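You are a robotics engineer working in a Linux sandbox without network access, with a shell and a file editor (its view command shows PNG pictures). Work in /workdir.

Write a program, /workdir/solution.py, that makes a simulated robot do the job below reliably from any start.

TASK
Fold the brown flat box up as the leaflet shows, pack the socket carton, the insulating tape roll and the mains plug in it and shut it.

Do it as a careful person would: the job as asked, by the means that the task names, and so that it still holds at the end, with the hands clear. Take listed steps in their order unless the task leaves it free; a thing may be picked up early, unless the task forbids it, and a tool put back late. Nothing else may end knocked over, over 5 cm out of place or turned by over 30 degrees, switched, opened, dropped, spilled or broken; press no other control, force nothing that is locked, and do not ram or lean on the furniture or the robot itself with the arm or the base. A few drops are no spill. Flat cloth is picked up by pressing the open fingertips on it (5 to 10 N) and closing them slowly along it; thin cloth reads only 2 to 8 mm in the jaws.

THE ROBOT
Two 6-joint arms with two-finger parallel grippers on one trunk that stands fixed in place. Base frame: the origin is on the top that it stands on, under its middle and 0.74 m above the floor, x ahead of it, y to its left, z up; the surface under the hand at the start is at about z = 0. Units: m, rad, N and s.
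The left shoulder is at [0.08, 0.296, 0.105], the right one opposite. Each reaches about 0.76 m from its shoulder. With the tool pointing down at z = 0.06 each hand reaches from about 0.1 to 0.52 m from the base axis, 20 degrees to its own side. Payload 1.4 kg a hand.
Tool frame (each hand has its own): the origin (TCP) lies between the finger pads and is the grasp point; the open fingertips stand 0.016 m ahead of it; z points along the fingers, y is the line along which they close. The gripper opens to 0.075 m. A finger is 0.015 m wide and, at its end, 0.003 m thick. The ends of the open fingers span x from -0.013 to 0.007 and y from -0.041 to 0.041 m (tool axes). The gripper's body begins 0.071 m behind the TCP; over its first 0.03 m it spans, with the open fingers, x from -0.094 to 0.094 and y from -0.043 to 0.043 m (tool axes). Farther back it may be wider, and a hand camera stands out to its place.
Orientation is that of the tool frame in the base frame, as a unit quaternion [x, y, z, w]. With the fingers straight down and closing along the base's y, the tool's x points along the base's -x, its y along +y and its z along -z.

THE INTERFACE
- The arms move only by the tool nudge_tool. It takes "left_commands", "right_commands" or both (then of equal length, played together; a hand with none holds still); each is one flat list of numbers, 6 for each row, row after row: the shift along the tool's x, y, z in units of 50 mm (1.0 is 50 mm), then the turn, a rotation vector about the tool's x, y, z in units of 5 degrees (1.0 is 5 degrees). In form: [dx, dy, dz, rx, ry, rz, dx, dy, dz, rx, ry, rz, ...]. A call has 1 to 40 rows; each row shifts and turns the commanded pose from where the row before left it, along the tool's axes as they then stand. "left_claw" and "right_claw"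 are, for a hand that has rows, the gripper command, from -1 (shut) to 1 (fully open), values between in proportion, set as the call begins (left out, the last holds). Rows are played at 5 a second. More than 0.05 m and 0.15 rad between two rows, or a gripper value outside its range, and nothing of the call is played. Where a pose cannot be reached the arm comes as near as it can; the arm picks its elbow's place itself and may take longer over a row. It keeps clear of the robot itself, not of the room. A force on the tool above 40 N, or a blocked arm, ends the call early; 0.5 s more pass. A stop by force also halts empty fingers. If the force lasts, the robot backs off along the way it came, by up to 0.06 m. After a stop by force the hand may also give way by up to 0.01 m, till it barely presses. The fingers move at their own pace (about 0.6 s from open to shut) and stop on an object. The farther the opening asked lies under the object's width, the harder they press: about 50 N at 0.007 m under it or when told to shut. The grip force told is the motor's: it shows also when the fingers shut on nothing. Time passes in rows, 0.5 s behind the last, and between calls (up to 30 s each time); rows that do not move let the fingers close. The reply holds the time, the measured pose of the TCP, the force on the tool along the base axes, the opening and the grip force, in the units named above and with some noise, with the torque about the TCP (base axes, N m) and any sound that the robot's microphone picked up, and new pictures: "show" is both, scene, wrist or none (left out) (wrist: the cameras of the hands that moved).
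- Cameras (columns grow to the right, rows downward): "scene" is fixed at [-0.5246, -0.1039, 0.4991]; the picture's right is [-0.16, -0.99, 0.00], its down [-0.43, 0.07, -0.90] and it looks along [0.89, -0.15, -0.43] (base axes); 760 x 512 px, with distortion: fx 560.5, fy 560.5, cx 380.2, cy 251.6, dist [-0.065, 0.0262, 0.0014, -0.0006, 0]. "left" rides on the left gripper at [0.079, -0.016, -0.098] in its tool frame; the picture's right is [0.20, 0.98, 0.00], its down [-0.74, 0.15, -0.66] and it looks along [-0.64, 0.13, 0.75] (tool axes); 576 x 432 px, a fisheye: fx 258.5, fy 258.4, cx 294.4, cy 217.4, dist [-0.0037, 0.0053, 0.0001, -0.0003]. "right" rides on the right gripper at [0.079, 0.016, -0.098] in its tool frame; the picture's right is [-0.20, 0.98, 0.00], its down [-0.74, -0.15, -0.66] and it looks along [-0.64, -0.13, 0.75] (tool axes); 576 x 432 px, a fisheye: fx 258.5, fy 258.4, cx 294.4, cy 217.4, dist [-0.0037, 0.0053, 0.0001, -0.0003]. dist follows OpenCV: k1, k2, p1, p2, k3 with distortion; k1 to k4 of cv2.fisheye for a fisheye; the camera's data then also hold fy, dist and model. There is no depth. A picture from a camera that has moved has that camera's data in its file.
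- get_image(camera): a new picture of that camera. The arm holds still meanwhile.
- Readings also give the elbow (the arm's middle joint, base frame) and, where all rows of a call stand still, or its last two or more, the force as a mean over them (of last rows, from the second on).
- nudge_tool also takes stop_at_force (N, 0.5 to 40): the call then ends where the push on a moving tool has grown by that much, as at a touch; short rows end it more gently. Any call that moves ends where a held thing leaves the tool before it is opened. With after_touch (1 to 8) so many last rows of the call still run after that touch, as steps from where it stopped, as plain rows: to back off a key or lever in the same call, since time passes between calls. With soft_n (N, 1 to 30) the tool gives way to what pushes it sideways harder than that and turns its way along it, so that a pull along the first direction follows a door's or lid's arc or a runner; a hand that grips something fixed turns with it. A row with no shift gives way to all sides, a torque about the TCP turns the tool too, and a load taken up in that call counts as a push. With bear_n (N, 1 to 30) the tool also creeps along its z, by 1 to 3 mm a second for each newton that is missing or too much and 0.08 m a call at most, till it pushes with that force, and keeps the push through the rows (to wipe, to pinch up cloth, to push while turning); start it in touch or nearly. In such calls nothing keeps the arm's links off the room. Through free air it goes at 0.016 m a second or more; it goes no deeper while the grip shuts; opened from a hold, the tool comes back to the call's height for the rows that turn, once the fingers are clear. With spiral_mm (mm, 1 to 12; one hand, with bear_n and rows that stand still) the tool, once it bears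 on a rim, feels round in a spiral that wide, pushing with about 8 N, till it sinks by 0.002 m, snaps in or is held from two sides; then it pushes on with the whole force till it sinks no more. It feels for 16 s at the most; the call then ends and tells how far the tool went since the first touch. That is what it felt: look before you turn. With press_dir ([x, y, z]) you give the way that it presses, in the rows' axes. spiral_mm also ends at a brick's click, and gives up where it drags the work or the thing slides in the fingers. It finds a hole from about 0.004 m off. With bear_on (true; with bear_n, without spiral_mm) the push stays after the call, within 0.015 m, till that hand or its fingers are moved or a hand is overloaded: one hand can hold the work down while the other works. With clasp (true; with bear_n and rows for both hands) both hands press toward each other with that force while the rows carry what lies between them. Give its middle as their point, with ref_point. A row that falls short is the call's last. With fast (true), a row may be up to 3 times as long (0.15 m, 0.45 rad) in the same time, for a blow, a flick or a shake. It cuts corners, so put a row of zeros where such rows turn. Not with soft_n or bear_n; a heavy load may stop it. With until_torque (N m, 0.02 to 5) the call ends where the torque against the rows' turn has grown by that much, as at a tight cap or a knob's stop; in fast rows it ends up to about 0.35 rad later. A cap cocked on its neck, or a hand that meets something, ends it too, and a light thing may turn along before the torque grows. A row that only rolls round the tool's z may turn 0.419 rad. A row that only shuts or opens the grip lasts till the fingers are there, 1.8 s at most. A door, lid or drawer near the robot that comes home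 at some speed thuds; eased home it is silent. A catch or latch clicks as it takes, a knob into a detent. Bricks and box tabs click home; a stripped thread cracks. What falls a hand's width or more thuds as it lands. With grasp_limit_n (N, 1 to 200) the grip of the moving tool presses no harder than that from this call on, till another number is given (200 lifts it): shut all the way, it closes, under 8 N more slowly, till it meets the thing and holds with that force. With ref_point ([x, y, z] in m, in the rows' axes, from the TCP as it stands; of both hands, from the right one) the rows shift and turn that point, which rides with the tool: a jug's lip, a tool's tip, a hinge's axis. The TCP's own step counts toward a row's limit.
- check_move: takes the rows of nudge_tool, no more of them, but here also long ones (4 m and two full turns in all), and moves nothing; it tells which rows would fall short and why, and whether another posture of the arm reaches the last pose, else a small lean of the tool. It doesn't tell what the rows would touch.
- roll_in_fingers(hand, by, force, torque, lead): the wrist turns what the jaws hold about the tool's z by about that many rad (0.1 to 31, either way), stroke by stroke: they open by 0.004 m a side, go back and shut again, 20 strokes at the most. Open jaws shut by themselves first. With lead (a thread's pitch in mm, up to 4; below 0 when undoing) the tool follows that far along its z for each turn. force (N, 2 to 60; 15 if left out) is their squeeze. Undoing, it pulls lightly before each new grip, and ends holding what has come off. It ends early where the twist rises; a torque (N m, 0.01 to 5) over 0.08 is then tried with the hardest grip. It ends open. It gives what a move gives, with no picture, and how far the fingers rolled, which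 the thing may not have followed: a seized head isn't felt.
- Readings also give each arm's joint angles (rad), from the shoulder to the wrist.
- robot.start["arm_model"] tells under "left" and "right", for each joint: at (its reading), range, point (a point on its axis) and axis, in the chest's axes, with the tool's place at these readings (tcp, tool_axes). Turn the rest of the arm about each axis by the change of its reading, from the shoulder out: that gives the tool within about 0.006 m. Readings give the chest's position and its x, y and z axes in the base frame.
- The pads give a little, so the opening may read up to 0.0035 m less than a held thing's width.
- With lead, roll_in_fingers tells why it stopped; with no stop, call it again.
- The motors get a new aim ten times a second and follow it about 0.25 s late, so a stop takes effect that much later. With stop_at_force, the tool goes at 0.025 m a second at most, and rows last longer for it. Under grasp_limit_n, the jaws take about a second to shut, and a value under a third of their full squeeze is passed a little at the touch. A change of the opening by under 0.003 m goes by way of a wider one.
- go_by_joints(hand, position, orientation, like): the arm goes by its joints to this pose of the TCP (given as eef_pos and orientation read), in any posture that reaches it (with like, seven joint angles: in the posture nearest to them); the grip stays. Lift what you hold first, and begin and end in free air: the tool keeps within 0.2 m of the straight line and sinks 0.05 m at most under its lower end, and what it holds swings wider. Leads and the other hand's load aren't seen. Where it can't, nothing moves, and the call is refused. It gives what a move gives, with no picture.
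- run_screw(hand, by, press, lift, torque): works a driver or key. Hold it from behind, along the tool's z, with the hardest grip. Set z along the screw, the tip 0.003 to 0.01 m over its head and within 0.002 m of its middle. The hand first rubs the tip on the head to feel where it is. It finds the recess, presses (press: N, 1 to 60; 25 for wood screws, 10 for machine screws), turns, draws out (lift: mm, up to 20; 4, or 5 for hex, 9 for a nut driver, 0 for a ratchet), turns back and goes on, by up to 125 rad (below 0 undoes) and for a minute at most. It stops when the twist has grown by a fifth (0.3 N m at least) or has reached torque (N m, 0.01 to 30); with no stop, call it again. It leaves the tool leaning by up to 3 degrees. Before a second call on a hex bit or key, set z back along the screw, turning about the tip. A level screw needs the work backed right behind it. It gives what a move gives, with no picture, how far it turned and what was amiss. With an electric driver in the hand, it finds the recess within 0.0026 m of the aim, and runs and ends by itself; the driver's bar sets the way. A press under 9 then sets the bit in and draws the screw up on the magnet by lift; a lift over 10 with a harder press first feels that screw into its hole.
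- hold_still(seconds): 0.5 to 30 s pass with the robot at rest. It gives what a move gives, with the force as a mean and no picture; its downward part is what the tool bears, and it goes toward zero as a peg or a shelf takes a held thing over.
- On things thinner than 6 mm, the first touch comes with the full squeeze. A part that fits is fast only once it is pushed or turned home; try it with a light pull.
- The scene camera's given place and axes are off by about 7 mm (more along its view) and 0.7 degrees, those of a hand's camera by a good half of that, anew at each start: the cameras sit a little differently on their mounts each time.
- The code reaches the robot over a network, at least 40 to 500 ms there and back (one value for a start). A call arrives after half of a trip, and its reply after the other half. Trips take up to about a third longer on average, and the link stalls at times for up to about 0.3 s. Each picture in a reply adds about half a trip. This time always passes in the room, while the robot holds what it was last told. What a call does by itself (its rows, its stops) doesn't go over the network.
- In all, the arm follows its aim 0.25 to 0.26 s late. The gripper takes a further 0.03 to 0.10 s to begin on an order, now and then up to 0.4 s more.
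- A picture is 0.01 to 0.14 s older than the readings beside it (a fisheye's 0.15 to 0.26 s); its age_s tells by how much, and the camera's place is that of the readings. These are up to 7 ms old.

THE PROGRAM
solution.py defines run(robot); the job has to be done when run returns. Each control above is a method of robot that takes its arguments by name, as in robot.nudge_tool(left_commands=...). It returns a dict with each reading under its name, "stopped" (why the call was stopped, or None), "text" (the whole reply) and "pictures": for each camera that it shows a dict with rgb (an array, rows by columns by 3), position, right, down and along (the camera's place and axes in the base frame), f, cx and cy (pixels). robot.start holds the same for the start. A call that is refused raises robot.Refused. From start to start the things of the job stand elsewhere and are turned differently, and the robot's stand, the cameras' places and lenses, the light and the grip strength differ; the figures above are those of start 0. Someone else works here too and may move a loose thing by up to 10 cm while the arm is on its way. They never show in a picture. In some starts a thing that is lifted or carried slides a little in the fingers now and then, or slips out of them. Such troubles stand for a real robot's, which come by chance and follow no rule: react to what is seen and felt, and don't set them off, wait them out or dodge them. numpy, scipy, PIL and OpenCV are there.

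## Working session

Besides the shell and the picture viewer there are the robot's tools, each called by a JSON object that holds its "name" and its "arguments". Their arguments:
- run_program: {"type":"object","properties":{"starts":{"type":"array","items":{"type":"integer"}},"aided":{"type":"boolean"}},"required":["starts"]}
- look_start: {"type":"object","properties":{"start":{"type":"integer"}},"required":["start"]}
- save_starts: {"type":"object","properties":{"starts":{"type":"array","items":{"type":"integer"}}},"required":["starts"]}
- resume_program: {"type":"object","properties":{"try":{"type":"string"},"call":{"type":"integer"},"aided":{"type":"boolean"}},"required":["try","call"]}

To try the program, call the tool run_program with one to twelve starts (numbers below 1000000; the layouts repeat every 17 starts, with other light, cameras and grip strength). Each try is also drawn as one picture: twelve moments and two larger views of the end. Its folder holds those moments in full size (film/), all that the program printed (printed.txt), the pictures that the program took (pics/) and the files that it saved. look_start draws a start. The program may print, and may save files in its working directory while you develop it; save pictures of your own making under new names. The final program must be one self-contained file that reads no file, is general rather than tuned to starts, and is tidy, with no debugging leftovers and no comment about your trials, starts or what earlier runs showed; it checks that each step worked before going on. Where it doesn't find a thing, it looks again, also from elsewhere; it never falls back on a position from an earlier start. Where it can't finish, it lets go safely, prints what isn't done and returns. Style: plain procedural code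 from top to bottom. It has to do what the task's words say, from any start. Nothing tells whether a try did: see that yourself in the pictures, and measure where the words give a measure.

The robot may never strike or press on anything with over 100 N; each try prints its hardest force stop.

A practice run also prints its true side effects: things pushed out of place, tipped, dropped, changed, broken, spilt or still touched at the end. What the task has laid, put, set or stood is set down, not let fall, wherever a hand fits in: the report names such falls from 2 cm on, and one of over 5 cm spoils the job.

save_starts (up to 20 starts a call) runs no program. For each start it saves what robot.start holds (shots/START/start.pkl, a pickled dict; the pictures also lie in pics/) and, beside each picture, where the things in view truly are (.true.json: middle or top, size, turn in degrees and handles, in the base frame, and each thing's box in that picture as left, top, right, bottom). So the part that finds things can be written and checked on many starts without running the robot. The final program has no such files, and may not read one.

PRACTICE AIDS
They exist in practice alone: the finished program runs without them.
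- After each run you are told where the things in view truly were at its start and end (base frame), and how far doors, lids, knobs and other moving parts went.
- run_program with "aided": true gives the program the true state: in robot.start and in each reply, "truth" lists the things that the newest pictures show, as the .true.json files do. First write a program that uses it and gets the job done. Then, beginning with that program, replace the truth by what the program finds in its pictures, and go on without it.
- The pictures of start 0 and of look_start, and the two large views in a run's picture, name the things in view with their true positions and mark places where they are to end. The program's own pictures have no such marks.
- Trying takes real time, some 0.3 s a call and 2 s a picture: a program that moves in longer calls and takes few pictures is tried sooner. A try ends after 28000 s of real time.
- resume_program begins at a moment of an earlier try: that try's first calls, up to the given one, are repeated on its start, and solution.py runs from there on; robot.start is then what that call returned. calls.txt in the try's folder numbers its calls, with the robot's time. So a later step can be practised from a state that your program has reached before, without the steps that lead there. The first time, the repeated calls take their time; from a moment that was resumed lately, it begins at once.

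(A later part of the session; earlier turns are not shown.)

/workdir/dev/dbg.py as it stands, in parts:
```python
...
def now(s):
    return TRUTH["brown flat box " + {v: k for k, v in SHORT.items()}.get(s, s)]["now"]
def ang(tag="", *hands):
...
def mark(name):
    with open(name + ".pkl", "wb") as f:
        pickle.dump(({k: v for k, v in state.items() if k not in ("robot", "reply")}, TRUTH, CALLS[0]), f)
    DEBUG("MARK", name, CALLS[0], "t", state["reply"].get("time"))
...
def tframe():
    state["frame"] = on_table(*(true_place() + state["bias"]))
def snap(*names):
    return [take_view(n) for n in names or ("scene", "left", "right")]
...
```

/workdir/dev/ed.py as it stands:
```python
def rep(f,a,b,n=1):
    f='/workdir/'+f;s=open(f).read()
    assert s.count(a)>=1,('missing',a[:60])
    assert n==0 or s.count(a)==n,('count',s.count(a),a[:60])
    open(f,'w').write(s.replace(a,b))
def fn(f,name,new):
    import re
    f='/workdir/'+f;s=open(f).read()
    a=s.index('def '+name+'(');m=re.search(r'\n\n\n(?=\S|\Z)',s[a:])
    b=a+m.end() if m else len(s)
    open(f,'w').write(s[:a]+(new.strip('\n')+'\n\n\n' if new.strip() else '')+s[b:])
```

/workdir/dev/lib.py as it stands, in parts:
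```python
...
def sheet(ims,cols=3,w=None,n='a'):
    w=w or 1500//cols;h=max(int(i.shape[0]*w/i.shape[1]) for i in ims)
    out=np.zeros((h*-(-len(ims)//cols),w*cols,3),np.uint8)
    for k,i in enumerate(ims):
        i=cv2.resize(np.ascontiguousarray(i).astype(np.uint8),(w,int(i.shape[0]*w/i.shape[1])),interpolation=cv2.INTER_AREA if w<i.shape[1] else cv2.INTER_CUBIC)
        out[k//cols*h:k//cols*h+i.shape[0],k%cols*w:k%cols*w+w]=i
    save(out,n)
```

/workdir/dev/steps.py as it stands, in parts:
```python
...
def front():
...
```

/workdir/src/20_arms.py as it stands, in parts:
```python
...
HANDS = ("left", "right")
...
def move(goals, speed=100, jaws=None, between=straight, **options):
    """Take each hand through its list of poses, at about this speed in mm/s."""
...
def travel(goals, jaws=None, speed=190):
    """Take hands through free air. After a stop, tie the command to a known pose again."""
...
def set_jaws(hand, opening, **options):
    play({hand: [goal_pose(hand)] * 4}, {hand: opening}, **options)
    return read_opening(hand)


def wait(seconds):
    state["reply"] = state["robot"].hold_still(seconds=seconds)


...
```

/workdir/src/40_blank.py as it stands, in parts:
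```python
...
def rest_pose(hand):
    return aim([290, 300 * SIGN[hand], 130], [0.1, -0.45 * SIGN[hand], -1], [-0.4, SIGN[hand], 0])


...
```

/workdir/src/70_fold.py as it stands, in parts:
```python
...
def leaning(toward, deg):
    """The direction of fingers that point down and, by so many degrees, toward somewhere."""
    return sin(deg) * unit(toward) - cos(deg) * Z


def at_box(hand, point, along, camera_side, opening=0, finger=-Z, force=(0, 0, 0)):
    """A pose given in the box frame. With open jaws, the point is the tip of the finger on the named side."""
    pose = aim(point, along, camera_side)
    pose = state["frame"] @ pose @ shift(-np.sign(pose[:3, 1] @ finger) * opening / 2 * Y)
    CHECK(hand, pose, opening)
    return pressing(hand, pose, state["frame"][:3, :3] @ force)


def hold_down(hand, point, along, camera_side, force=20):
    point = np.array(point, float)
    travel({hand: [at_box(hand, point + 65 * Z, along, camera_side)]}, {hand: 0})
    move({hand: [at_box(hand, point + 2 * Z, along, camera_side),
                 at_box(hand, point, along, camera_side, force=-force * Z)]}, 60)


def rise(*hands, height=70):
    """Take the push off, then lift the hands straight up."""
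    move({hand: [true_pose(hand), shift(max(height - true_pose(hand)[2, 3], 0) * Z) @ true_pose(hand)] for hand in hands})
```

```bash
cd /workdir; cat dev/dbg.py dev/steps.py dev/e3.py dev/lib.py dev/ed.py
```

```text
import pickle, builtins, time, traceback
np.set_printoptions(precision=2, suppress=True, linewidth=200)
SHORT = {"left side": "Ls", "right side": "Rs", "left front ear": "Lf", "right front ear": "Rf", "left back ear": "Lb", "right back ear": "Rb",
         "front wall": "fw", "wall top": "wt", "inner wall": "iw", "back wall": "bw", "lid": "lid", "left lid wing": "Lw", "right lid wing": "Rw", "lid flap": "fl"}
TRUTH = {}
CALLS = [0]
def DEBUG(*a):
    with open("log.txt", "a") as f:
        builtins.print(*a, file=f)

class Spy:
    def __init__(self, robot):
        self.r = robot; self.start = robot.start; self.Refused = robot.Refused
        self.note(robot.start)
    def note(self, r):
        for t in r.get("truth", []): TRUTH[t["name"]] = dict(t, call=CALLS[0])
    def __getattr__(self, name):
        def call(**kw):
            CALLS[0] += 1
            r = getattr(self.r, name)(**kw)
            self.note(r)
            odd = [(k, v) for k, v in r.items() if ("reach" in k or "sound" in k or "heard" in k or k == "stopped") and v]
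            if odd: DEBUG("   !", CALLS[0], odd)
            return r
        return call

_make_view = make_view
def make_view(name, picture):
    v = _make_view(name, picture)
    with open("views.pkl", "ab") as f:
        pickle.dump(dict({k: x for k, x in v.items() if k != "rgb"}, call=CALLS[0], truth=dict(TRUTH), box=dict(state.get("box", {}))), f)
    return v

def true_place():
    b = TRUTH["brown flat box"]
    return np.array([1000 * b["centre"][0], 1000 * b["centre"][1], b["yaw"]])
def now(s):
    return TRUTH["brown flat box " + {v: k for k, v in SHORT.items()}.get(s, s)]["now"]
def ang(tag="", *hands):
    b = TRUTH.get("brown flat box", {})
    box = (b.get("centre"), b.get("yaw"), b.get("tilt"))
    s = ""
    for h in hands:
        B = state.get("frame", np.eye(4))
        s += " %s[%.0f %.0f %.1f] F[%.0f %.0f %.0f] o%.1f" % (h[0], *(inv(B) @ true_pose(h))[:3, 3], *(B[:3, :3].T @ state["reply"][h + "_ft_force"]), read_opening(h))
    DEBUG(CALLS[0], tag + s, "|", " ".join("%s=%.0f%s" % (s, TRUTH["brown flat box " + n]["now"], "" if TRUTH["brown flat box " + n]["call"] == CALLS[0] else "?") for n, s in SHORT.items() if "brown flat box " + n in TRUTH and abs(TRUTH["brown flat box " + n]["now"] - state.setdefault("last", {}).get(n, 0)) > 1.5), box if box != state.get("lastbox") else "")
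    for n in SHORT:
        if "brown flat box " + n in TRUTH and abs(now(n) - state.setdefault("last", {}).get(n, 0)) > 1.5: state["last"][n] = now(n)
    state["lastbox"] = box
def mark(name):
    with open(name + ".pkl", "wb") as f:
        pickle.dump(({k: v for k, v in state.items() if k not in ("robot", "reply")}, TRUTH, CALLS[0]), f)
    DEBUG("MARK", name, CALLS[0], "t", state["reply"].get("time"))
def resume(robot, blob):
    import base64
    st, tr, n = pickle.loads(base64.b64decode(blob))
    TRUTH.update(tr); CALLS[0] = n
    state.update(st); state["robot"] = Spy(robot); state["reply"] = robot.start; state["last"] = {}
    if "left_eef_pos" not in robot.start: wait(0.5)

def CHECK(hand, pose):
    if not reachable(hand, pose): DEBUG("   unreachable?", hand, pose[:3, 3], inverse(hand, pose))
def tframe():
    state["frame"] = on_table(*(true_place() + state["bias"]))
def snap(*names):
    return [take_view(n) for n in names or ("scene", "left", "right")]
def startup(robot):
    begin(Spy(robot))
    travel({h: [rest_pose(h)] for h in HANDS}, {h: 0 for h in HANDS})
    places, sightings = [true_place()], []
    survey(sightings, places)
    G = on_table(*true_place()) @ inv(on_table(*places[-1]))
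    for h in HANDS:
        state["errors"][h]["base"] = to_vector(shift(-SHOULDER[h]) @ G @ base_error(h, state["errors"]) @ shift(SHOULDER[h]))
    v = take_view("scene")
    state["errors"]["scene"]["mount"] = to_vector(inv(v["told"]) @ G @ v["pose"])
    state["bias"] = np.zeros(3)
    tframe(); mark("cal")

from scipy.spatial import ConvexHull
def pieces(hand, o):
    out = []
    for s in (1, -1):
        L = [(0, -6, 2.9), (-25, -25, 6), (-52, -50, 16), (-75, -60, 24)]
        for a, b in zip(L, L[1:]):
            out.append([(x, s * (o / 2 + y), z) for z, x0, t in (a, b) for x in (x0, 7) for y in (0, t)])
    out.append([(x, y, z) for x in (-95, 7) for y in (-43, 43) for z in (-72, -105)])
    out.append([(-44 + 30 * cos(a), 30 * sin(a), z) for a in range(0, 360, 45) for z in (-105, -215)])
    out.append([(84 + x, -16 * SIGN[hand] + y, -120 + z) for x in (-14, 14) for y in (-14, 14) for z in (-14, 14)])
    return [np.array(p, float) for p in out]
def cloud(ps):
    return np.concatenate([(p[:, None] * t + p[None] * (1 - t)).reshape(-1, 3) for p in ps for t in (0.25, 0.5)])
def CHECK(hand, pose, opening=0):
    msg = []
    if not reachable(hand, pose): msg += ["unreachable", inverse(hand, pose)[0]]
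    P = apply(pose, cloud(pieces(hand, opening)))
    if P[:, 2].min() < -1: msg += ["table", round(P[:, 2].min())]
    o = OTHER[hand]
    Q = apply(inv(true_pose(o)), P)
    d = min((Q @ e[:, :3].T + e[:, 3]).max(1).min() for e in (ConvexHull(p).equations for p in pieces(o, read_opening(o))))
    if d < 6: msg += ["other hand", round(d)]
    if msg: DEBUG("   ?", hand, (inv(state["frame"]) @ pose)[:3, 3].round(), *msg)

def side(hand, s, lean, hold, pushes):
    holder = OTHER[hand]
    name = END[s] + "side"
    hold_down(holder, [-15 * s, 0, 4], leaning(s * X, 25), Y, 22); ang("hold", holder)
    along = leaning(-s * X, lean)
    def tip(r, lift, a, push=0, up=0, level=False):
        P = panel_poses({name: a})[name]
        return at_box(hand, apply(P, [s * (91.5 + r), 0, lift]), leaning(-s * X, np.interp(a, [60, 140], [lean, 45])), Y, 34, force=(np.eye(3) if level else P[:3, :3]) @ [-s * push, 0, up])
    z = 2.9 * sin(lean)
    for push in pushes:
        travel({hand: [tip(55, 40, 0)]}, {hand: 34})
        move({hand: [tip(55, 6, 0), tip(52, z, 0, 0, -2.5)]}, 40)
        move({hand: [tip(45.5, z, 0, 2, -2), tip(45.5, z, 0, push, -2)]}, 40); ang("push %d" % push, hand)
        move({hand: [tip(45.5, 2, a, push * k, 2, True) for a, k in ((10, 1), (25, 0.9))]}, 60); ang("lift", hand)
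        if now(name) > 15: break
    move({hand: [tip(45.5, 2, 45, 6, 0, True), tip(45.5, 2, 60, 3, 0, True)]}, 60); ang("60", hand)
    move({hand: [tip(45.5, 2, 45), tip(58, 2, 30), tip(52, 6, 0)]}, 60); ang("off", hand); snap()
    move({hand: [tip(36, 5, 0), tip(35, -1, 30), tip(35, -1, 60, 0, 3), tip(35, -1, 90, 0, 3), tip(35, -2, 115, 0, 4), tip(35, -2, 142, 0, 7)]}, 60); ang("top", hand)
    wait(hold)
    move({hand: [tip(35, -2, a) for a in np.linspace(140, 55, 6)]}, 60); ang("rel", hand)
    rise(hand, holder)
    travel({h: [rest_pose(h)] for h in HANDS}); snap(); ang("done")

def ear(hand, s, e, top):
    name = END[s] + ("front ear" if e < 0 else "back ear")
    def tip(lift, a, rise=0, push=0):
        P = panel_poses({name: a, END[s] + "side": 90})[name]
        along = unit([-s * np.interp(a, [20, 90, 150], [0.9, 0.3, 0]), -e * 0.22 * sin(a), -1])
        return at_box(hand, apply(P, [s * 100, e * (58.3 + 42), lift]) + rise * Z, along, s * X, force=P[:3, 2] * push)
    a0 = now(name)
    travel({hand: [tip(-20, a0, 50)]}, {hand: 0})
    move({hand: [tip(-20, a0)] + [tip(-6, a, 0, 2) for a in (25, 50)]}, 70); ang("50", hand)
    move({hand: [tip(-5, a, 0, 3) for a in (75, 100)]}, 70); ang("100", hand)
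    move({hand: [tip(-7, a, 0, 3) for a in (120, 145, top)]}, 70); ang("top", hand)
    move({hand: [tip(-8, a) for a in (145, 120, 95, 75)] + [tip(-8, 75, 50)]}); ang("rel", hand)

def slide(hand, s, place):
    grip = lambda z: at_box(hand, [s * 94, 25, z], leaning(-s * X, 3), Y)
    travel({hand: [grip(65)]}, {hand: 40})
    move({hand: [grip(20)]})
    set_jaws(hand, 0); ang("grip", hand)
    old = np.r_[state["frame"][:2, 3], heading(state["frame"][:3, 0])]
    path = []
    for t in np.linspace(0, 1, 7)[1:]:
        state["frame"] = on_table(*(old + t * (place - old)))
        path.append(grip(21))
    move({hand: path}, 60); ang("slid", hand)
    set_jaws(hand, 40)
    rise(hand)
    travel({h: [rest_pose(h)] for h in HANDS}); snap(); ang("done"); tframe()

def ftip(r, lift, angles, lean, force=(0, 0, 0), push=0, opening=34, finger=-Y):
    P = panel_poses(dict(zip(("front wall", "wall top", "inner wall"), angles)))["inner wall"]
    return at_box("right", apply(P, [0, -113.5 - r, lift]), leaning(Y, lean), -X, opening, finger, force + push * P[:3, 2])

def front():
    hand, holder = "right", "left"
    hold_down(holder, [-23, 22, 4], leaning(-Y, 35), -X, 22); ang("hold", holder)
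    tip, O = ftip, (0, 0, 0)
    travel({hand: [tip(52, 40, O, 68)]}, {hand: 34})
    move({hand: [tip(52, 6, O, 68), tip(49, 2.7, O, 68, -2.5 * Z), tip(42.5, 2.7, O, 68, (0, 2, -2)), tip(42.5, 2.7, O, 68, (0, 12, -2))]}, 40); ang("push", hand)
    move({hand: [tip(42.5, 2, (2, 4, 4), 68, (0, 12, 0.5)), tip(42.5, 2, (6, 11, 11), 70, (0, 15, -1))]}, 60); ang("lift", hand)
    move({hand: [tip(42.5, 2, (8, 35, 15), 72, (0, 11, -3))]}, 60); ang("lift", hand)
    move({hand: [tip(42.5, 2, (3, 20, 5), 68), tip(55, 2, (0, 12, 0), 68), tip(52, 5, O, 68)]}, 60); ang("off", hand); snap()
    move({hand: [tip(28, 4, O, 68)] + [tip(28, -1, (a, 5, 4), l, push=3) for a, l in ((15, 68), (40, 65))]}, 70); ang("40", hand)
    move({hand: [tip(30, -1, (a, 5, 4), l, push=3.5) for a, l in ((65, 55), (85, 50))]}, 70); ang("90", hand)
    move({hand: [tip(30, -3, (a, 2, 2), 45) for a in (75, 55, 30)]}, 70); ang("rel", hand); snap()
    mark("front1")

def front2():
    hand, holder, tip = "right", "left", ftip
    move({hand: [tip(32, -4, a, l, (0, 0, 0), f, 48, Y) for a, l, f in (((30, 2, 2), 55, 0), ((55, 5, 4), 50, 2), ((84, 8, 6), 40, 4))]}, 70, {hand: 48}); ang("up", hand)
    move({hand: [tip(32, -3, a, l, (0, 0, 0), f, 48, Y) for a, l, f in (((84, 25, 10), 35, 7), ((84, 50, 12), 30, 7))]}, 50); ang("50", hand)
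    move({hand: [tip(32, -2, a, l, (0, 0, 0), f, 48, Y) for a, l, f in (((86, 65, 25), 25, 8), ((88, 70, 35), 20, 8))]}, 50); ang("105", hand)
    move({holder: [true_pose(holder), true_pose(holder) @ shift(-70 * Z)]}); travel({holder: [rest_pose(holder)]}); snap("left")
    mark("front2")
    for opening, z, f in ((42, 32, 8), (35, 25, 7), (26, 19, 4), (0, 14, 3), (0, 14, 3)):
        move({hand: [at_box(hand, [0, -63, z], -Z, -X, max(opening, 10), -Y, -f * Z)] * 4}, 40, {hand: opening}); ang("roll", hand)
    snap("left")
    set_jaws(hand, 40); ang("open", hand)
    rise(hand)
    travel({h: [rest_pose(h)] for h in HANDS}); snap(); ang("done"); tframe()


def run(robot):
    resume(robot, BLOB)
    front(); front2()
    mark("front")
import glob,pickle,sys,json,time,os
from PIL import Image
for f in sorted(glob.glob('/workdir/src/[1-8]*.py')): exec(compile(open(f).read(),f,'exec'))
np.set_printoptions(precision=2,suppress=True,linewidth=200)
def DEBUG(*a): print(*a)
state.update({"errors":unpack_errors(np.zeros(42)),"command":{h:np.eye(4) for h in HANDS}})
def rundir(run): return glob.glob('/workdir/runs/%s*'%run)[0] if not os.path.isdir('/workdir/runs/%s'%run) else '/workdir/runs/%s'%run
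def views_of(run,calls=None):
    run=rundir(run);out=[]
    with open(run+'/views.pkl','rb') as f:
        while True:
            try: out.append(pickle.load(f))
            except EOFError: break
    files=sorted(glob.glob(run+'/pics/*.png'),key=lambda p:int(os.path.basename(p).split('_')[0]))
    for v in out[::-1]:
        v['file']=files.pop() if v['call'] else '%s/pics/000_%s.png'%(run,v['name'])
        assert v['name'] in os.path.basename(v['file'])
    out=[v for v in out if calls is None or v['call'] in calls]
    for v in out:
        v['raw']=np.array(Image.open(v['file']).convert('RGB'))
        v['rgb']=cv2.GaussianBlur(v['raw'].astype(np.float32),(0,0),0.7)
    return out
def load_state(run,name):
    st,tr,n=pickle.load(open(rundir(run)+'/'+name+'.pkl','rb'));state.update(st);return tr
def tplace(tr):
    b=tr['brown flat box'];return np.array([1000*b['centre'][0],1000*b['centre'][1],b['yaw']])
def save(im,n='a'): Image.fromarray(np.asarray(im).astype(np.uint8)).save(f'/workdir/v/{n}.png')
def sheet(ims,cols=3,w=None,n='a'):
    w=w or 1500//cols;h=max(int(i.shape[0]*w/i.shape[1]) for i in ims)
    out=np.zeros((h*-(-len(ims)//cols),w*cols,3),np.uint8)
    for k,i in enumerate(ims):
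        i=cv2.resize(np.ascontiguousarray(i).astype(np.uint8),(w,int(i.shape[0]*w/i.shape[1])),interpolation=cv2.INTER_AREA if w<i.shape[1] else cv2.INTER_CUBIC)
        out[k//cols*h:k//cols*h+i.shape[0],k%cols*w:k%cols*w+w]=i
    save(out,n)
def rep(f,a,b,n=1):
    f='/workdir/'+f;s=open(f).read()
    assert s.count(a)>=1,('missing',a[:60])
    assert n==0 or s.count(a)==n,('count',s.count(a),a[:60])
    open(f,'w').write(s.replace(a,b))
def fn(f,name,new):
    import re
    f='/workdir/'+f;s=open(f).read()
    a=s.index('def '+name+'(');m=re.search(r'\n\n\n(?=\S|\Z)',s[a:])
    b=a+m.end() if m else len(s)
    open(f,'w').write(s[:a]+(new.strip('\n')+'\n\n\n' if new.strip() else '')+s[b:])
```

```bash
cd /workdir; ls runs/023_start2 runs/023_start2/film runs/023_start2/pics; ./lg 023; ./lg 025; ./lg 021
```

```text
runs/023_start2:
calls.txt
film
film.png
front.pkl
front1.pkl
log.txt
pics
printed.txt
solution.py
views.pkl

runs/023_start2/film:
00_250s.png
01_263s.png
02_263s.png
03_267s.png
04_286s.png
05_286s.png
06_289s.png
07_289s.png
08_306s.png
09_307s.png
10_307s.png
11_307s.png

runs/023_start2/pics:
169_right.json
169_right.png
178_scene.json
178_scene.png
179_left.json
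179_left.png
180_right.json
180_right.png
189_scene.json
189_scene.png
190_left.json
190_left.png
191_right.json
191_right.png
204_scene.json
204_scene.png
205_left.json
205_left.png
206_right.json
206_right.png
== 023_start2
139 hold l[-24 6 -0.6] F[-1 2 24] o0.1 | Ls=77 Rs=82 Lf=82 Rf=75 Lb=88 Rb=88 ([0.278, -0.041, 0.001], 0.0, 0)
141 push r[-1 -149 18.6] F[2 -17 -0] o34.2 |  
142 lift r[-1 -142 46.7] F[3 -14 -1] o34.2 | fw=7 wt=11 iw=11 
143 lift r[-1 -126 76.9] F[1 -6 -1] o34.0 | fw=26 wt=14 iw=13 
144 off r[0 -158 22.1] F[-0 1 1] o34.0 | fw=8 wt=2 iw=1 
148 40 r[-0 -112 69.4] F[-5 0 -2] o34.3 | fw=39 wt=7 iw=4 
149 90 r[-1 -46 94.9] F[1 -3 -2] o34.0 | Rs=76 Lf=89 Rf=89 fw=89 
   ? right [  0. -17.  82.] other hand 4
150 wt50 r[-1 -16 78.9] F[-4 -4 6] o34.0 | Ls=75 Lf=119 Rf=119 fw=96 wt=38 iw=13 
   ? right [  0. -11.  70.] other hand -4
   ? right [ 0. -9. 56.] other hand 2
151 wt90 r[-1 -12 67.4] F[-2 -5 17] o33.4 | Ls=77 wt=52 iw=18 ([0.278, -0.041, 0.001], 1.0, 0)
   ? right [  0. -10.  47.] other hand 3
152 iw25 r[-1 -12 64.6] F[-3 -8 19] o32.8 | Rs=78 Rf=121 
   ? right [ 0. -9. 60.] other hand -1
   ? right [  0. -19.  80.] other hand 5
154 rel r[1 -104 73.6] F[-0 1 1] o34.0 | Ls=82 Rs=82 Lf=82 Rf=81 fw=54 wt=35 iw=9 
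MARK front1 157 t 289.0
158 roll 90 r[-1 -51 37.0] F[-2 -4 7] o47.7 | Ls=85 Rs=85 Lf=98 Rf=98 fw=91 wt=63 iw=31 
   ? right [  0. -42.  38.] other hand 2
159 roll r[-1 -47 31.7] F[-0 -1 4] o41.8 | Ls=88 Rs=88 Lf=94 Rf=94 wt=81 iw=36 
   ? right [  0. -46.  27.] other hand 4
160 roll r[-1 -47 24.9] F[-0 0 5] o35.3 | Lf=93 wt=93 
   ? right [  0. -50.  21.] other hand 6
   ! 161 [('stopped', 'stopped in row 4 (right hand): the held thing left the tool; the commanded pose is now the measured one')]
161 roll r[-2 -51 24.0] F[2 2 -0] o29.4 | Ls=90 Rs=90 Lf=90 Rf=90 wt=97 iw=39 ([0.278, -0.042, 0.002], 0.0, 0)
   ? right [  0. -54.  18.] other hand 2
   ! 162 [('right hand out of reach, approached as far as the arm can', 'row 2 (row 2: the arm would meet the other arm; short by 0.005 m and 0.017 rad)')]
162 roll r[-1 -52 23.5] F[-1 -1 3] o18.5 | iw=58 ([0.279, -0.037, 0.001], 0.0, 0)
   ! 163 [('right hand out of reach, approached as far as the arm can', 'row 1 (row 1: the arm would meet the other arm; short by 0.006 m and 0.017 rad)')]
163 roll r[-1 -52 24.0] F[-2 -3 3] o16.6 | fw=89 iw=63 ([0.279, -0.036, 0.002], 0.0, 0)
164 open r[-1 -52 24.0] F[-1 -1 3] o40.0 | fw=86 wt=86 iw=45 ([0.279, -0.043, 0.002], 1.0, 0)
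   ! 165 [('left hand out of reach, approached as far as the arm can', 'row 1 (row 1: the arm would meet the other arm; short by 0.017 m and 0.052 rad)')]
171 done | Ls=82 Rs=82 Lf=82 Rf=82 fw=54 wt=54 iw=31 ([0.285, -0.09, 0.002], 8.0, 0)
MARK front 171 t 307.2
== 025_start2
139 hold l[-26 28 -1.5] F[-1 4 24] o0.1 | Ls=77 Rs=82 Lf=82 Rf=75 Lb=88 Rb=88 ([0.278, -0.041, 0.001], 0.0, 0)
141 push r[-1 -149 18.5] F[-1 -12 2] o34.2 |  
142 lift r[-1 -144 41.3] F[3 -16 -0] o34.2 | fw=3 wt=11 iw=11 
143 lift r[-1 -127 63.2] F[1 -10 2] o33.8 | wt=36 iw=19 
144 off r[0 -158 21.9] F[-0 1 2] o34.0 | fw=0 wt=12 iw=2 
148 40 r[1 -112 70.1] F[2 -4 -3] o34.1 | fw=30 wt=23 iw=9 
149 90 r[0 -53 95.8] F[-6 -3 -3] o34.0 | Rs=76 Lf=85 Rf=85 fw=75 
150 rel r[-1 -122 52.8] F[-0 2 3] o34.2 | Lf=82 Rf=75 fw=35 wt=14 iw=5 
MARK front1 153 t 272.4
154 up r[-3 -80 72.1] F[-6 -4 -3] o48.3 | fw=52 
155 50 r[-5 -65 55.6] F[0 -8 5] o48.2 | Rs=74 Rf=79 fw=59 wt=16 
156 105 r[-5 -71 17.2] F[-4 -2 2] o48.0 | Rf=75 fw=46 
MARK front2 159 t 283.6
160 roll r[-3 -49 19.6] F[-1 -0 -0] o42.0 | fw=42 ([0.281, 0.007, 0.003], 1.0, 1)
161 roll r[-1 -50 18.1] F[1 0 3] o35.4 | fw=44 wt=18 ([0.281, 0.006, 0.002], 1.0, 0)
162 roll r[-1 -49 17.6] F[3 2 3] o25.8 | wt=25 iw=11 ([0.282, 0.004, 0.002], 0.0, 0)
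163 roll r[1 -31 30.0] F[-1 4 11] o2.4 | Lf=86 Rf=86 fw=80 wt=6 iw=0 ([0.283, -0.001, 0.002], 0.0, 0)
164 roll r[1 -31 30.1] F[-1 3 9] o2.5 |  
166 open r[1 -49 16.2] F[-1 0 2] o39.5 | Lf=82 Rf=75 fw=43 wt=12 iw=4 ([0.283, 0.011, 0.002], 0.0, 0)
171 done | fw=40 ([0.284, 0.012, 0.002], 0.0, 0)
MARK front 171 t 297.1
== 021_start2
84 grip l[94 25 21.0] F[-1 -1 2] o2.0 | Ls=81 Rs=86 ([0.275, -0.037, 0.002], 93.0, 0)
85 slid l[90 25 21.1] F[-5 -4 1] o2.0 |  ([0.299, -0.005, 0.002], 90.0, 0)
91 done | Rs=82 ([0.299, -0.004, 0.002], 90.0, 0)
93 hold r[-51 12 0.4] F[-0 0 12] o0.1 |  
95 50 l[59 -87 11.4] F[5 5 -1] o0.0 | Rs=90 Rf=53 
96 100 l[48 -53 9.0] F[1 -2 -0] o0.0 | Rf=102 
   ? left [ 60. -29.  10.] other hand 6
   ! 97 [('left hand out of reach, approached as far as the arm can', 'row 3 (row 3: the arm would meet the other arm; short by 0.004 m and 0.035 rad)')]
97 top l[62 -33 5.5] F[-8 -9 1] o0.0 | Rs=81 Rf=138 
   ? left [ 60. -29.  10.] other hand 5
   ! 98 [('left hand out of reach, approached as far as the arm can', 'row 1 (row 1: the arm would meet the other arm; short by 0.007 m and 0.035 rad)')]
98 rel l[62 -32 5.4] F[-1 -2 1] o0.0 |  
101 50 l[68 87 10.0] F[6 1 -2] o0.0 | Rs=92 Rf=75 Rb=49 
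102 100 l[57 50 11.7] F[8 5 -2] o0.0 | Rs=89 Rb=117 
103 top l[81 15 10.2] F[4 6 -2] o0.0 | Rs=75 Rb=172 
104 rel l[55 79 57.1] F[1 2 -5] o0.0 | Rb=88 
109 done |  
111 hold l[50 10 1.3] F[-0 -3 14] o0.0 |  
113 50 r[-61 -85 14.0] F[-3 9 -1] o0.1 | Ls=89 Lf=55 
114 100 r[-48 -51 11.1] F[-6 6 -2] o0.1 | Lf=102 
   ? right [-60. -29.  10.] other hand 6
   ! 115 [('right hand out of reach, approached as far as the arm can', 'row 4 (row 4: the arm would meet the other arm; short by 0.004 m and 0.017 rad)')]
115 top r[-70 -28 8.1] F[6 -8 0] o0.1 | Ls=76 Lf=152 
   ? right [-60. -29.  10.] other hand 5
   ! 116 [('right hand out of reach, approached as far as the arm can', 'row 1 (row 1: the arm would meet the other arm; short by 0.01 m and 0.035 rad)')]
116 rel r[-71 -27 7.7] F[-1 -1 -1] o0.1 |  
119 50 r[-66 88 9.8] F[-6 3 -2] o0.1 | Ls=92 Lf=82 Lb=51 
120 100 r[-56 48 12.1] F[-5 3 -1] o0.1 | Ls=89 Lb=117 
121 top r[-82 14 10.3] F[-5 5 -0] o0.1 | Ls=78 Lb=172 
122 rel r[-54 78 56.9] F[-5 2 -4] o0.1 | Lb=88 
127 done |  
MARK ears 127 t 233.7
130 grip l[93 26 20.1] F[0 -1 1] o2.0 | Rs=86 ([0.299, -0.003, 0.002], 90.0, 0)
131 slid l[92 25 22.0] F[-8 9 -0] o2.0 |  ([0.278, -0.041, 0.003], 0.0, 1)
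137 done | Rs=82 ([0.278, -0.041, 0.002], 0.0, 0)
MARK turned 137 t 249.4
139 hold l[-17 4 -0.4] F[-0 5 25] o0.4 | Rs=84 ([0.279, -0.041, 0.001], 0.0, 0)
141 push r[-1 -149 18.3] F[0 -8 2] o34.3 | Rb=86 ([0.28, -0.041, 0.002], 0.0, 0)
142 lift r[-1 -122 74.2] F[5 -6 -2] o33.8 |  
143 off r[1 -159 22.6] F[0 -1 1] o33.8 |  
147 45 r[-2 -98 79.3] F[2 -2 -3] o33.8 | wt=12 iw=3 
148 90 r[-1 -9 62.7] F[-5 -2 -0] o33.8 |  
149 rel r[1 -105 70.3] F[-0 -0 2] o33.8 |  
MARK front1 152 t 273.4
153 roll 90 r[-3 -50 40.8] F[-6 -4 -1] o41.9 | Rb=84 
154 roll r[0 -47 35.6] F[-2 -1 -0] o34.0 |  
155 roll r[-1 -50 28.2] F[0 0 2] o26.8 |  
156 roll r[-2 -53 20.6] F[0 1 1] o20.0 |  ([0.28, -0.041, 0.002], 1.0, 0)
157 roll r[-2 -59 14.9] F[0 2 1] o0.1 |  
158 open r[-2 -60 14.1] F[2 1 0] o40.1 |  
163 done | Rs=82 
MARK front 163 t 290.4
```

View /workdir/start0/pics/000_scene.png

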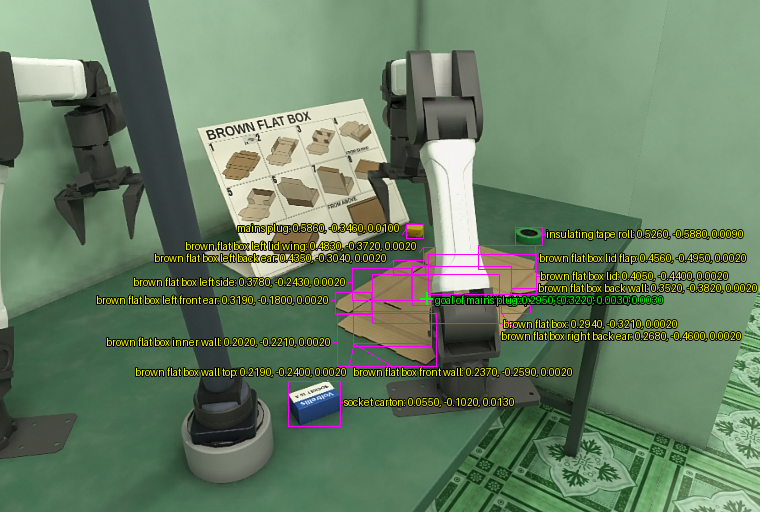

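```bash
cd /workdir/dev; python3 - <<'E'
exec(open('lib.py').read())
ims=[np.array(Image.open(f).convert('RGB')) for f in sorted(glob.glob('/workdir/runs/023_start2/pics/*.png'))[4:]]
sheet(ims,3)
E
ls /workdir/v
```

```text
a.png
b.png
scenes0.png
scenes1.png
scenes2.png
top.png
```

View /workdir/v/a.png

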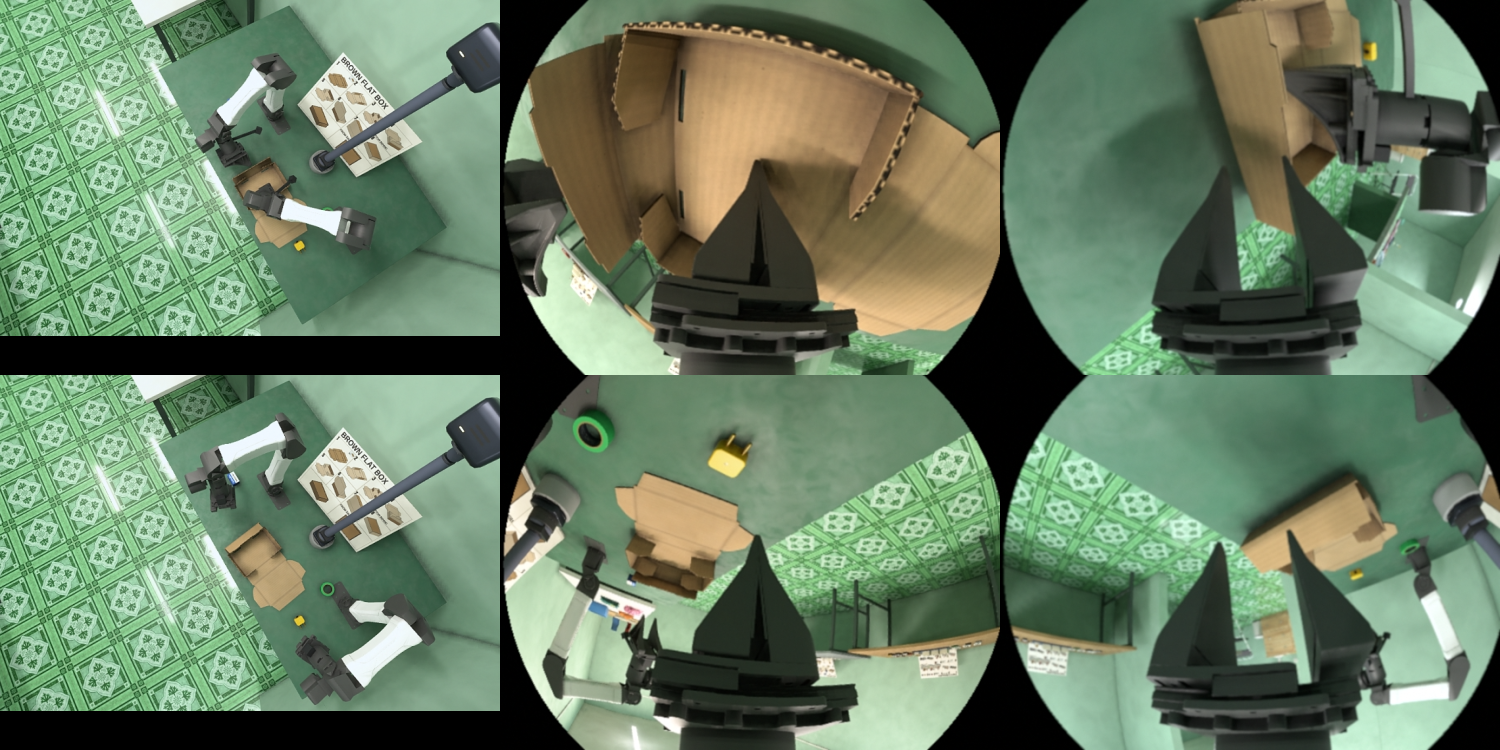

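```bash
cd /workdir/dev; python3 - <<'E'
from ed import *
s=open('steps.py').read()
s=s[:s.index('def front():')]+'''def front():
    hand, holder = "right", "left"
    hold_down(holder, [-20, 32, 4], leaning(-Y, 42), -X, 22); ang("hold", holder)
    tip, O = ftip, (0, 0, 0)
    travel({hand: [tip(52, 40, O, 68)]}, {hand: 34})
    move({hand: [tip(52, 6, O, 68), tip(49, 2.7, O, 68, -2.5 * Z), tip(42.5, 2.7, O, 68, (0, 2, -2)), tip(42.5, 2.7, O, 68, (0, 12, -2))]}, 40); ang("push", hand)
    move({hand: [tip(42.5, 2, (2, 4, 4), 68, (0, 12, 0.5)), tip(42.5, 2, (6, 11, 11), 70, (0, 15, -1)), tip(42.5, 2, (8, 35, 15), 72, (0, 11, -3))]}, 60); ang("lift", hand)
    move({hand: [tip(40, 0, (8, 55, 20), 72, (0, 9, -2.5))]}, 60); ang("75", hand)
    for a, l in (((10, 75, 22), 68), ((40, 75, 22), 55), ((65, 75, 22), 40), ((86, 78, 24), 25), ((90, 90, 45), 5)):
        move({hand: [tip(36, -1.5, a, l, push=7.5)]}, 60); ang(str(a), hand)
    wait(4)
    move({hand: [tip(36, -4, a, l) for a, l in (((86, 78, 30), 25), ((65, 60, 22), 40), ((40, 40, 15), 50), ((30, 30, 10), 50))]}, 70); ang("rel", hand); snap()
    mark("front1")

def front2():
    hand, holder, tip = "right", "left", ftip
    rest = np.array([now("fw"), now("wt"), now("iw")])
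    move({hand: [tip(32, -15, rest, 30, (0, 0, 0), 0, 48, Y)]}, 70, {hand: 48})
    for a, l, f in (((65, 65, 25), 25, 3), ((82, 78, 32), 20, 6), ((90, 88, 40), 12, 7)):
        move({hand: [tip(32, -2, a, l, (0, 0, 0), f, 48, Y)]}, 60); ang(str(a), hand)
    for opening, z, f in ((42, 27, 7), (35, 22, 6), (26, 18, 4), (18, 14, 3), (0, 14, 3), (0, 14, 3)):
        move({hand: [at_box(hand, [0, -63, z], -Z, -X, max(opening, 10), -Y, -f * Z)] * 4}, 40, {hand: opening}); ang("roll", hand)
    snap("left")
    set_jaws(hand, 40); ang("open", hand)
    rise(hand, holder)
    travel({h: [rest_pose(h)] for h in HANDS}); snap(); ang("done"); tframe()


'''
open('steps.py','w').write(s)
E
cd ..; ./mk dev/e3.py runs/021_start2/turned.pkl
```

```text
(no output)
```

{"name": "resume_program", "arguments": {"try": "021_start2", "call": 137, "aided": true}}

```text
start 2: the program ran to its end; ended at 302 s after 33 calls; force stops 0; side effects: none; picture: runs/026_start2/film.png
truly, at the start (base frame, m): brown flat box middle [0.275, -0.038, 0.002], turned 93.0 degrees; socket carton middle [0.197, -0.431, 0.013], turned -90.0 degrees; brown flat box inside top [0.273, -0.038, 0.003], turned 93.0 degrees; insulating tape roll middle [0.09, 0.14, 0.009], turned -172.0 degrees; mains plug middle [0.232, 0.222, 0.01], turned 81.0 degrees; brown flat box left front ear middle [0.367, -0.147, 0.002], turned to -0.0 degrees (shut 90.0, open 0.0); brown flat box left side middle [0.28, -0.152, 0.002], turned to 0.0 degrees (shut 90.0, open 0.0); brown flat box right front ear middle [0.356, 0.081, 0.002], turned to -0.0 degrees (shut 90.0, open 0.0); brown flat box left back ear middle [0.197, -0.155, 0.002], turned to 0.0 degrees (shut 90.0, open 0.0); brown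 flat box right side middle [0.269, 0.076, 0.002], turned to 0.0 degrees (shut 90.0, open 0.0); brown flat box wall top middle [0.385, -0.032, 0.002], turned to -0.0 degrees (shut 90.0, open 0.0); brown flat box inner wall middle [0.41, -0.031, 0.002], turned to -0.0 degrees (shut 90.0, open 0.0); brown flat box front wall middle [0.359, -0.033, 0.002], turned to -0.0 degrees (shut 90.0, open 0.0); brown flat box right back ear middle [0.186, 0.072, 0.002], turned to 0.0 degrees (shut 90.0, open 0.0); brown flat box left lid wing middle [0.114, -0.149, 0.002], turned to 0.0 degrees (shut 90.0, open 0.0); brown flat box back wall middle [0.191, -0.042, 0.002], turned to -0.0 degrees (shut 90.0, open 0.0)
truly, at the end (base frame, m): brown flat box middle [0.279, -0.024, 0.002], turned 1.0 degrees; socket carton middle [0.197, -0.431, 0.013], turned -90.0 degrees; brown flat box inside top [0.279, -0.022, 0.003], turned 1.0 degrees; insulating tape roll middle [0.098, 0.199, 0.009], turned -125.0 degrees; mains plug middle [0.268, 0.254, 0.01], turned 91.0 degrees; brown flat box lid flap middle [0.276, 0.214, 0.002], turned to -0.0 degrees (shut 90.0, open 0.0); brown flat box inner wall middle [0.28, -0.126, 0.062], turned to 5.6 degrees (shut 90.0, open 0.0); brown flat box wall top middle [0.28, -0.117, 0.038], turned to 19.2 degrees (shut 90.0, open 0.0); brown flat box lid middle [0.277, 0.14, 0.002], turned to 0.3 degrees (shut 90.0, open 0.0); brown flat box right lid wing middle [0.38, 0.144, 0.002], turned to 0.1 degrees (shut 90.0, open 0.0); brown flat box front wall middle [0.28, -0.101, 0.018], turned to 46.7 degrees (shut 90.0, open 0.0); brown flat box left lid wing middle [0.173, 0.141, 0.002], turned to 0.2 degrees (shut 90.0, open 0.0); brown flat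 box right front ear middle [0.35, -0.088, 0.03], turned to 74.9 degrees (shut 90.0, open 0.0); brown flat box left front ear middle [0.21, -0.087, 0.03], turned to 81.5 degrees (shut 90.0, open 0.0); brown flat box back wall middle [0.278, 0.061, 0.002], turned to -0.0 degrees (shut 90.0, open 0.0); brown flat box right back ear middle [0.351, 0.036, 0.03], turned to 88.3 degrees (shut 90.0, open 0.0)
truly, parts that move: brown flat box left front ear turns from 90 (shut) to 0 (open) degrees: -0 at the start, -0 to 89.1 on the way, 81.5 at the end; brown flat box left side turns from 90 (shut) to 0 (open) degrees: 0 at the start, 0 to 77.2 on the way, 76.4 at the end; brown flat box right front ear turns from 90 (shut) to 0 (open) degrees: -0 at the start, -0 to 89.1 on the way, 74.9 at the end; brown flat box left back ear turns from 90 (shut) to 0 (open) degrees: 0 at the start, 0 to 87.6 on the way, 87.4 at the end; brown flat box right side turns from 90 (shut) to 0 (open) degrees: 0 at the start, 0 to 82.1 on the way, 75.1 at the end; brown flat box wall top turns from 90 (shut) to 0 (open) degrees: -0 at the start, -0 to 39.7 on the way, 19.2 at the end; brown flat box inner wall turns from 90 (shut) to 0 (open) degrees: -0 at the start, -0 to 16.4 on the way, 5.6 at the end; brown flat box front wall turns from 90 (shut) to 0 (open) degrees: -0 at the start, -0 to 88.2 on the way, 46.7 at the end
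```

```bash
cd /workdir; ./lg
```

```text
== 026_start2
139 hold l[-22 37 -2.2] F[-2 4 23] o0.1 | Ls=77 Rs=82 Lf=82 Rf=75 Lb=88 Rb=88 ([0.278, -0.041, 0.001], 0.0, 0)
141 push r[-1 -149 18.2] F[-6 -8 3] o34.1 |  
142 lift r[-1 -129 61.6] F[4 -4 -3] o34.0 | fw=2 wt=28 iw=13 
143 75 r[-3 -105 70.1] F[1 -2 -0] o34.0 | wt=11 iw=3 
144 (10, 75, 22) r[-5 -88 67.8] F[7 -6 -3] o34.0 |  
145 (40, 75, 22) r[-6 -61 63.5] F[1 -2 -1] o34.0 |  
146 (65, 75, 22) r[-2 -38 53.3] F[-4 -3 -0] o34.0 |  
147 (86, 78, 24) r[-2 -25 32.2] F[-6 -5 -2] o34.0 |  
148 (90, 90, 45) r[2 -37 9.4] F[1 -0 0] o34.0 |  
150 rel r[0 -110 75.6] F[-0 1 0] o34.0 |  
MARK front1 153 t 278.5
   ? right [   0. -169.  -17.] table -30
155 (65, 65, 25) r[-5 -90 40.3] F[2 -6 -0] o48.3 | fw=21 wt=33 iw=16 
156 (82, 78, 32) r[-8 -83 19.0] F[-2 -5 0] o48.2 | fw=23 
157 (90, 88, 40) r[-7 -91 9.0] F[-5 -7 -0] o48.2 | wt=35 
158 roll r[-9 -78 19.7] F[-0 -7 2] o42.6 | Rs=80 fw=42 wt=40 iw=13 
159 roll r[-9 -82 18.7] F[2 -5 4] o35.3 |  
160 roll r[-10 -84 17.0] F[1 -4 5] o27.1 | fw=45 wt=38 
161 roll r[-10 -83 19.3] F[1 -5 6] o18.6 | Rs=77 Rf=78 fw=54 wt=33 iw=7 
162 roll r[-9 -65 26.2] F[1 -0 10] o3.2 | Rs=75 Lf=89 Rf=89 fw=88 wt=7 iw=0 
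163 roll r[-9 -65 26.2] F[1 -1 11] o3.2 |  
165 open r[-10 -65 27.0] F[1 -0 -1] o40.2 | Lf=82 Rf=81 fw=65 wt=18 iw=5 
170 done | Rf=75 fw=47 ([0.279, -0.024, 0.002], 1.0, 0)
MARK front 170 t 302.2
```

```bash
cd /workdir/dev; python3 - <<'E'
from ed import *
fn('dev/steps.py','front','''def front():
    hand, holder = "right", "left"
    hold_down(holder, [-12, -82, 4], leaning(-Y, 42), -X, 22); ang("hold", holder)
    tip, O = ftip, (0, 0, 0)
    travel({hand: [tip(52, 40, O, 68)]}, {hand: 34})
    move({hand: [tip(52, 6, O, 68), tip(49, 2.7, O, 68, -2.5 * Z), tip(42.5, 2.7, O, 68, (0, 2, -2)), tip(42.5, 2.7, O, 68, (0, 14, -2))]}, 40); ang("push", hand)
    move({hand: [tip(42.5, 2, (0, 5, 5), 68, (0, 15, 0.5)), tip(42.5, 2, (0, 16, 12), 70, (0, 16, -1)), tip(42.5, 2, (0, 35, 15), 72, (0, 12, -4))]}, 60); ang("lift", hand)
    move({hand: [tip(42.5, 2, (0, 20, 5), 68), tip(55, 2, (0, 12, 0), 68), tip(52, 5, O, 68)]}, 60); ang("off", hand)
    move({hand: [tip(33, 4, O, 68)] + [tip(32, -1, a, 68, push=f) for a, f in (((0, 25, 10), 4), ((0, 48, 15), 7), ((0, 75, 20), 7))]}, 60); ang("90", hand)
    move({hand: [tip(32, -3, a, 68) for a in ((0, 48, 15), (0, 20, 10))]}, 60); ang("rel", hand)
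    rise(holder, height=20)
    move({holder: [at_box(holder, [-12, 32, z], leaning(-Y, 42), -X, force=-f * Z) for z, f in ((20, 0), (6, 0), (4, 22))]}); ang("hold", holder)
    for a, l in (((0, 48, 15), 68), ((12, 68, 20), 68), ((40, 72, 20), 55), ((65, 75, 22), 40), ((86, 78, 24), 25), ((90, 90, 45), 5)):
        move({hand: [tip(32, -1.5, a, l, push=7.5)]}, 60); ang(str(a), hand)
    wait(4)
    move({hand: [tip(32, -4, a, l) for a, l in (((86, 78, 30), 25), ((65, 60, 22), 40), ((40, 40, 15), 50), ((30, 30, 10), 50))]}, 70); ang("rel", hand); snap()
    mark("front1")
''')
rep('dev/e3.py','front(); front2()','front()\n    if now("fw") > 30: front2()')
E
cd ..; ./mk dev/e3.py runs/021_start2/turned.pkl
```

```text
(no output)
```

{"name": "resume_program", "arguments": {"try": "021_start2", "call": 137, "aided": true}}

```text
start 2: the program ran to its end; ended at 291 s after 21 calls; force stops 0; side effects: spares box is still touched; picture: runs/027_start2/film.png
truly, at the start (base frame, m): brown flat box middle [0.275, -0.038, 0.002], turned 93.0 degrees; socket carton middle [0.197, -0.431, 0.013], turned -90.0 degrees; brown flat box inside top [0.273, -0.038, 0.003], turned 93.0 degrees; insulating tape roll middle [0.09, 0.14, 0.009], turned -172.0 degrees; mains plug middle [0.232, 0.222, 0.01], turned 81.0 degrees; brown flat box left front ear middle [0.367, -0.147, 0.002], turned to -0.0 degrees (shut 90.0, open 0.0); brown flat box left side middle [0.28, -0.152, 0.002], turned to 0.0 degrees (shut 90.0, open 0.0); brown flat box right front ear middle [0.356, 0.081, 0.002], turned to -0.0 degrees (shut 90.0, open 0.0); brown flat box left back ear middle [0.197, -0.155, 0.002], turned to 0.0 degrees (shut 90.0, open 0.0); brown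 flat box right side middle [0.269, 0.076, 0.002], turned to 0.0 degrees (shut 90.0, open 0.0); brown flat box wall top middle [0.385, -0.032, 0.002], turned to -0.0 degrees (shut 90.0, open 0.0); brown flat box inner wall middle [0.41, -0.031, 0.002], turned to -0.0 degrees (shut 90.0, open 0.0); brown flat box front wall middle [0.359, -0.033, 0.002], turned to -0.0 degrees (shut 90.0, open 0.0); brown flat box right back ear middle [0.186, 0.072, 0.002], turned to 0.0 degrees (shut 90.0, open 0.0); brown flat box left lid wing middle [0.114, -0.149, 0.002], turned to 0.0 degrees (shut 90.0, open 0.0); brown flat box back wall middle [0.191, -0.042, 0.002], turned to -0.0 degrees (shut 90.0, open 0.0)
truly, at the end (base frame, m): brown flat box middle [0.278, -0.042, 0.001], turned 0.0 degrees; socket carton middle [0.197, -0.431, 0.013], turned -90.0 degrees; brown flat box inside top [0.278, -0.04, 0.003], turned 0.0 degrees; insulating tape roll middle [0.098, 0.199, 0.009], turned -125.0 degrees; mains plug middle [0.268, 0.254, 0.01], turned 90.0 degrees; brown flat box back wall middle [0.277, 0.043, 0.001], turned to 0.2 degrees (shut 90.0, open 0.0); brown flat box left back ear middle [0.206, 0.017, 0.029], turned to 87.5 degrees (shut 90.0, open 0.0); brown flat box wall top middle [0.279, -0.152, 0.002], turned to 0.6 degrees (shut 90.0, open 0.0); brown flat box right back ear middle [0.347, 0.018, 0.027], turned to 88.4 degrees (shut 90.0, open 0.0); brown flat box inner wall middle [0.279, -0.177, 0.002], turned to 0.2 degrees (shut 90.0, open 0.0); brown flat box front wall middle [0.279, -0.126, 0.002], turned to 0.1 degrees (shut 90.0, open 0.0); brown flat box left side middle [0.181, -0.042, 0.024], turned to 77.1 degrees (shut 90.0, open 0.0);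 brown flat box right front ear middle [0.346, -0.107, 0.028], turned to 74.7 degrees (shut 90.0, open 0.0); brown flat box left front ear middle [0.209, -0.104, 0.03], turned to 81.5 degrees (shut 90.0, open 0.0); brown flat box right side middle [0.373, -0.041, 0.024], turned to 81.9 degrees (shut 90.0, open 0.0); brown flat box lid middle [0.277, 0.122, 0.002], turned to 0.0 degrees (shut 90.0, open 0.0)
truly, parts that move: brown flat box left front ear turns from 90 (shut) to 0 (open) degrees: -0 at the start, -0 to 81.6 on the way, 81.5 at the end; brown flat box left side turns from 90 (shut) to 0 (open) degrees: 0 at the start, 0 to 77.2 on the way, 77.1 at the end; brown flat box right front ear turns from 90 (shut) to 0 (open) degrees: -0 at the start, -0 to 74.8 on the way, 74.7 at the end; brown flat box left back ear turns from 90 (shut) to 0 (open) degrees: 0 at the start, 0 to 87.6 on the way, 87.5 at the end; brown flat box right side turns from 90 (shut) to 0 (open) degrees: 0 at the start, 0 to 82.1 on the way, 81.9 at the end; brown flat box wall top turns from 90 (shut) to 0 (open) degrees: -0 at the start, -0 to 12 on the way, 0.6 at the end; brown flat box inner wall turns from 90 (shut) to 0 (open) degrees: -0 at the start, -0.3 to 11.8 on the way, 0.2 at the end; brown flat box front wall turns from 90 (shut) to 0 (open) degrees: -0 at the start, -0 to 0.1 on the way, 0.1 at the end
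```

```bash
cd /workdir; ./lg
```

```text
== 027_start2
139 hold l[-15 -78 -2.8] F[-1 6 24] o0.1 | Ls=77 Rs=82 Lf=82 Rf=75 Lb=88 Rb=88 
141 push r[-1 -149 18.3] F[0 -10 2] o34.2 |  
142 lift r[-1 -144 37.3] F[4 -20 -0] o34.3 | wt=12 iw=12 
143 off r[-1 -159 22.2] F[1 -2 1] o34.0 | wt=0 iw=-0 
144 90 r[-4 -95 62.3] F[6 -7 -3] o34.0 |  
145 rel r[-0 -135 32.6] F[-5 6 2] o34.0 |  
147 hold l[-15 35 -1.5] F[-1 5 24] o0.1 |  ([0.278, -0.041, 0.001], 0.0, 0)
148 (0, 48, 15) r[3 -111 68.4] F[2 -3 -0] o34.0 |  
149 (12, 68, 20) r[-4 -91 69.4] F[-4 3 0] o34.0 |  
150 (40, 72, 20) r[-4 -64 65.6] F[-3 -1 -2] o34.0 |  
151 (65, 75, 22) r[-2 -41 53.9] F[-1 -1 -2] o34.0 |  
152 (86, 78, 24) r[-1 -28 32.9] F[-1 -2 -1] o34.0 |  
153 (90, 90, 45) r[2 -41 12.9] F[-5 -6 -1] o34.0 |  
155 rel r[1 -109 71.5] F[-1 1 1] o34.0 |  ([0.278, -0.042, 0.001], 0.0, 0)
MARK front1 158 t 291.0
MARK front 158 t 291.0
```

```bash
cd /workdir/dev; python3 - <<'E'
from ed import *
rep('dev/steps.py','(0, 15, 0.5)), tip(42.5, 2, (0, 16, 12), 70, (0, 16, -1)), tip(42.5, 2, (0, 35, 15), 72, (0, 12, -4))','(0, 15, 2)), tip(42.5, 2, (0, 16, 12), 70, (0, 15, 2.5)), tip(42.5, 2, (0, 40, 15), 74, (0, 12, 0))')
E
cd ..; ./mk dev/e3.py runs/021_start2/turned.pkl
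```

```text
(no output)
```

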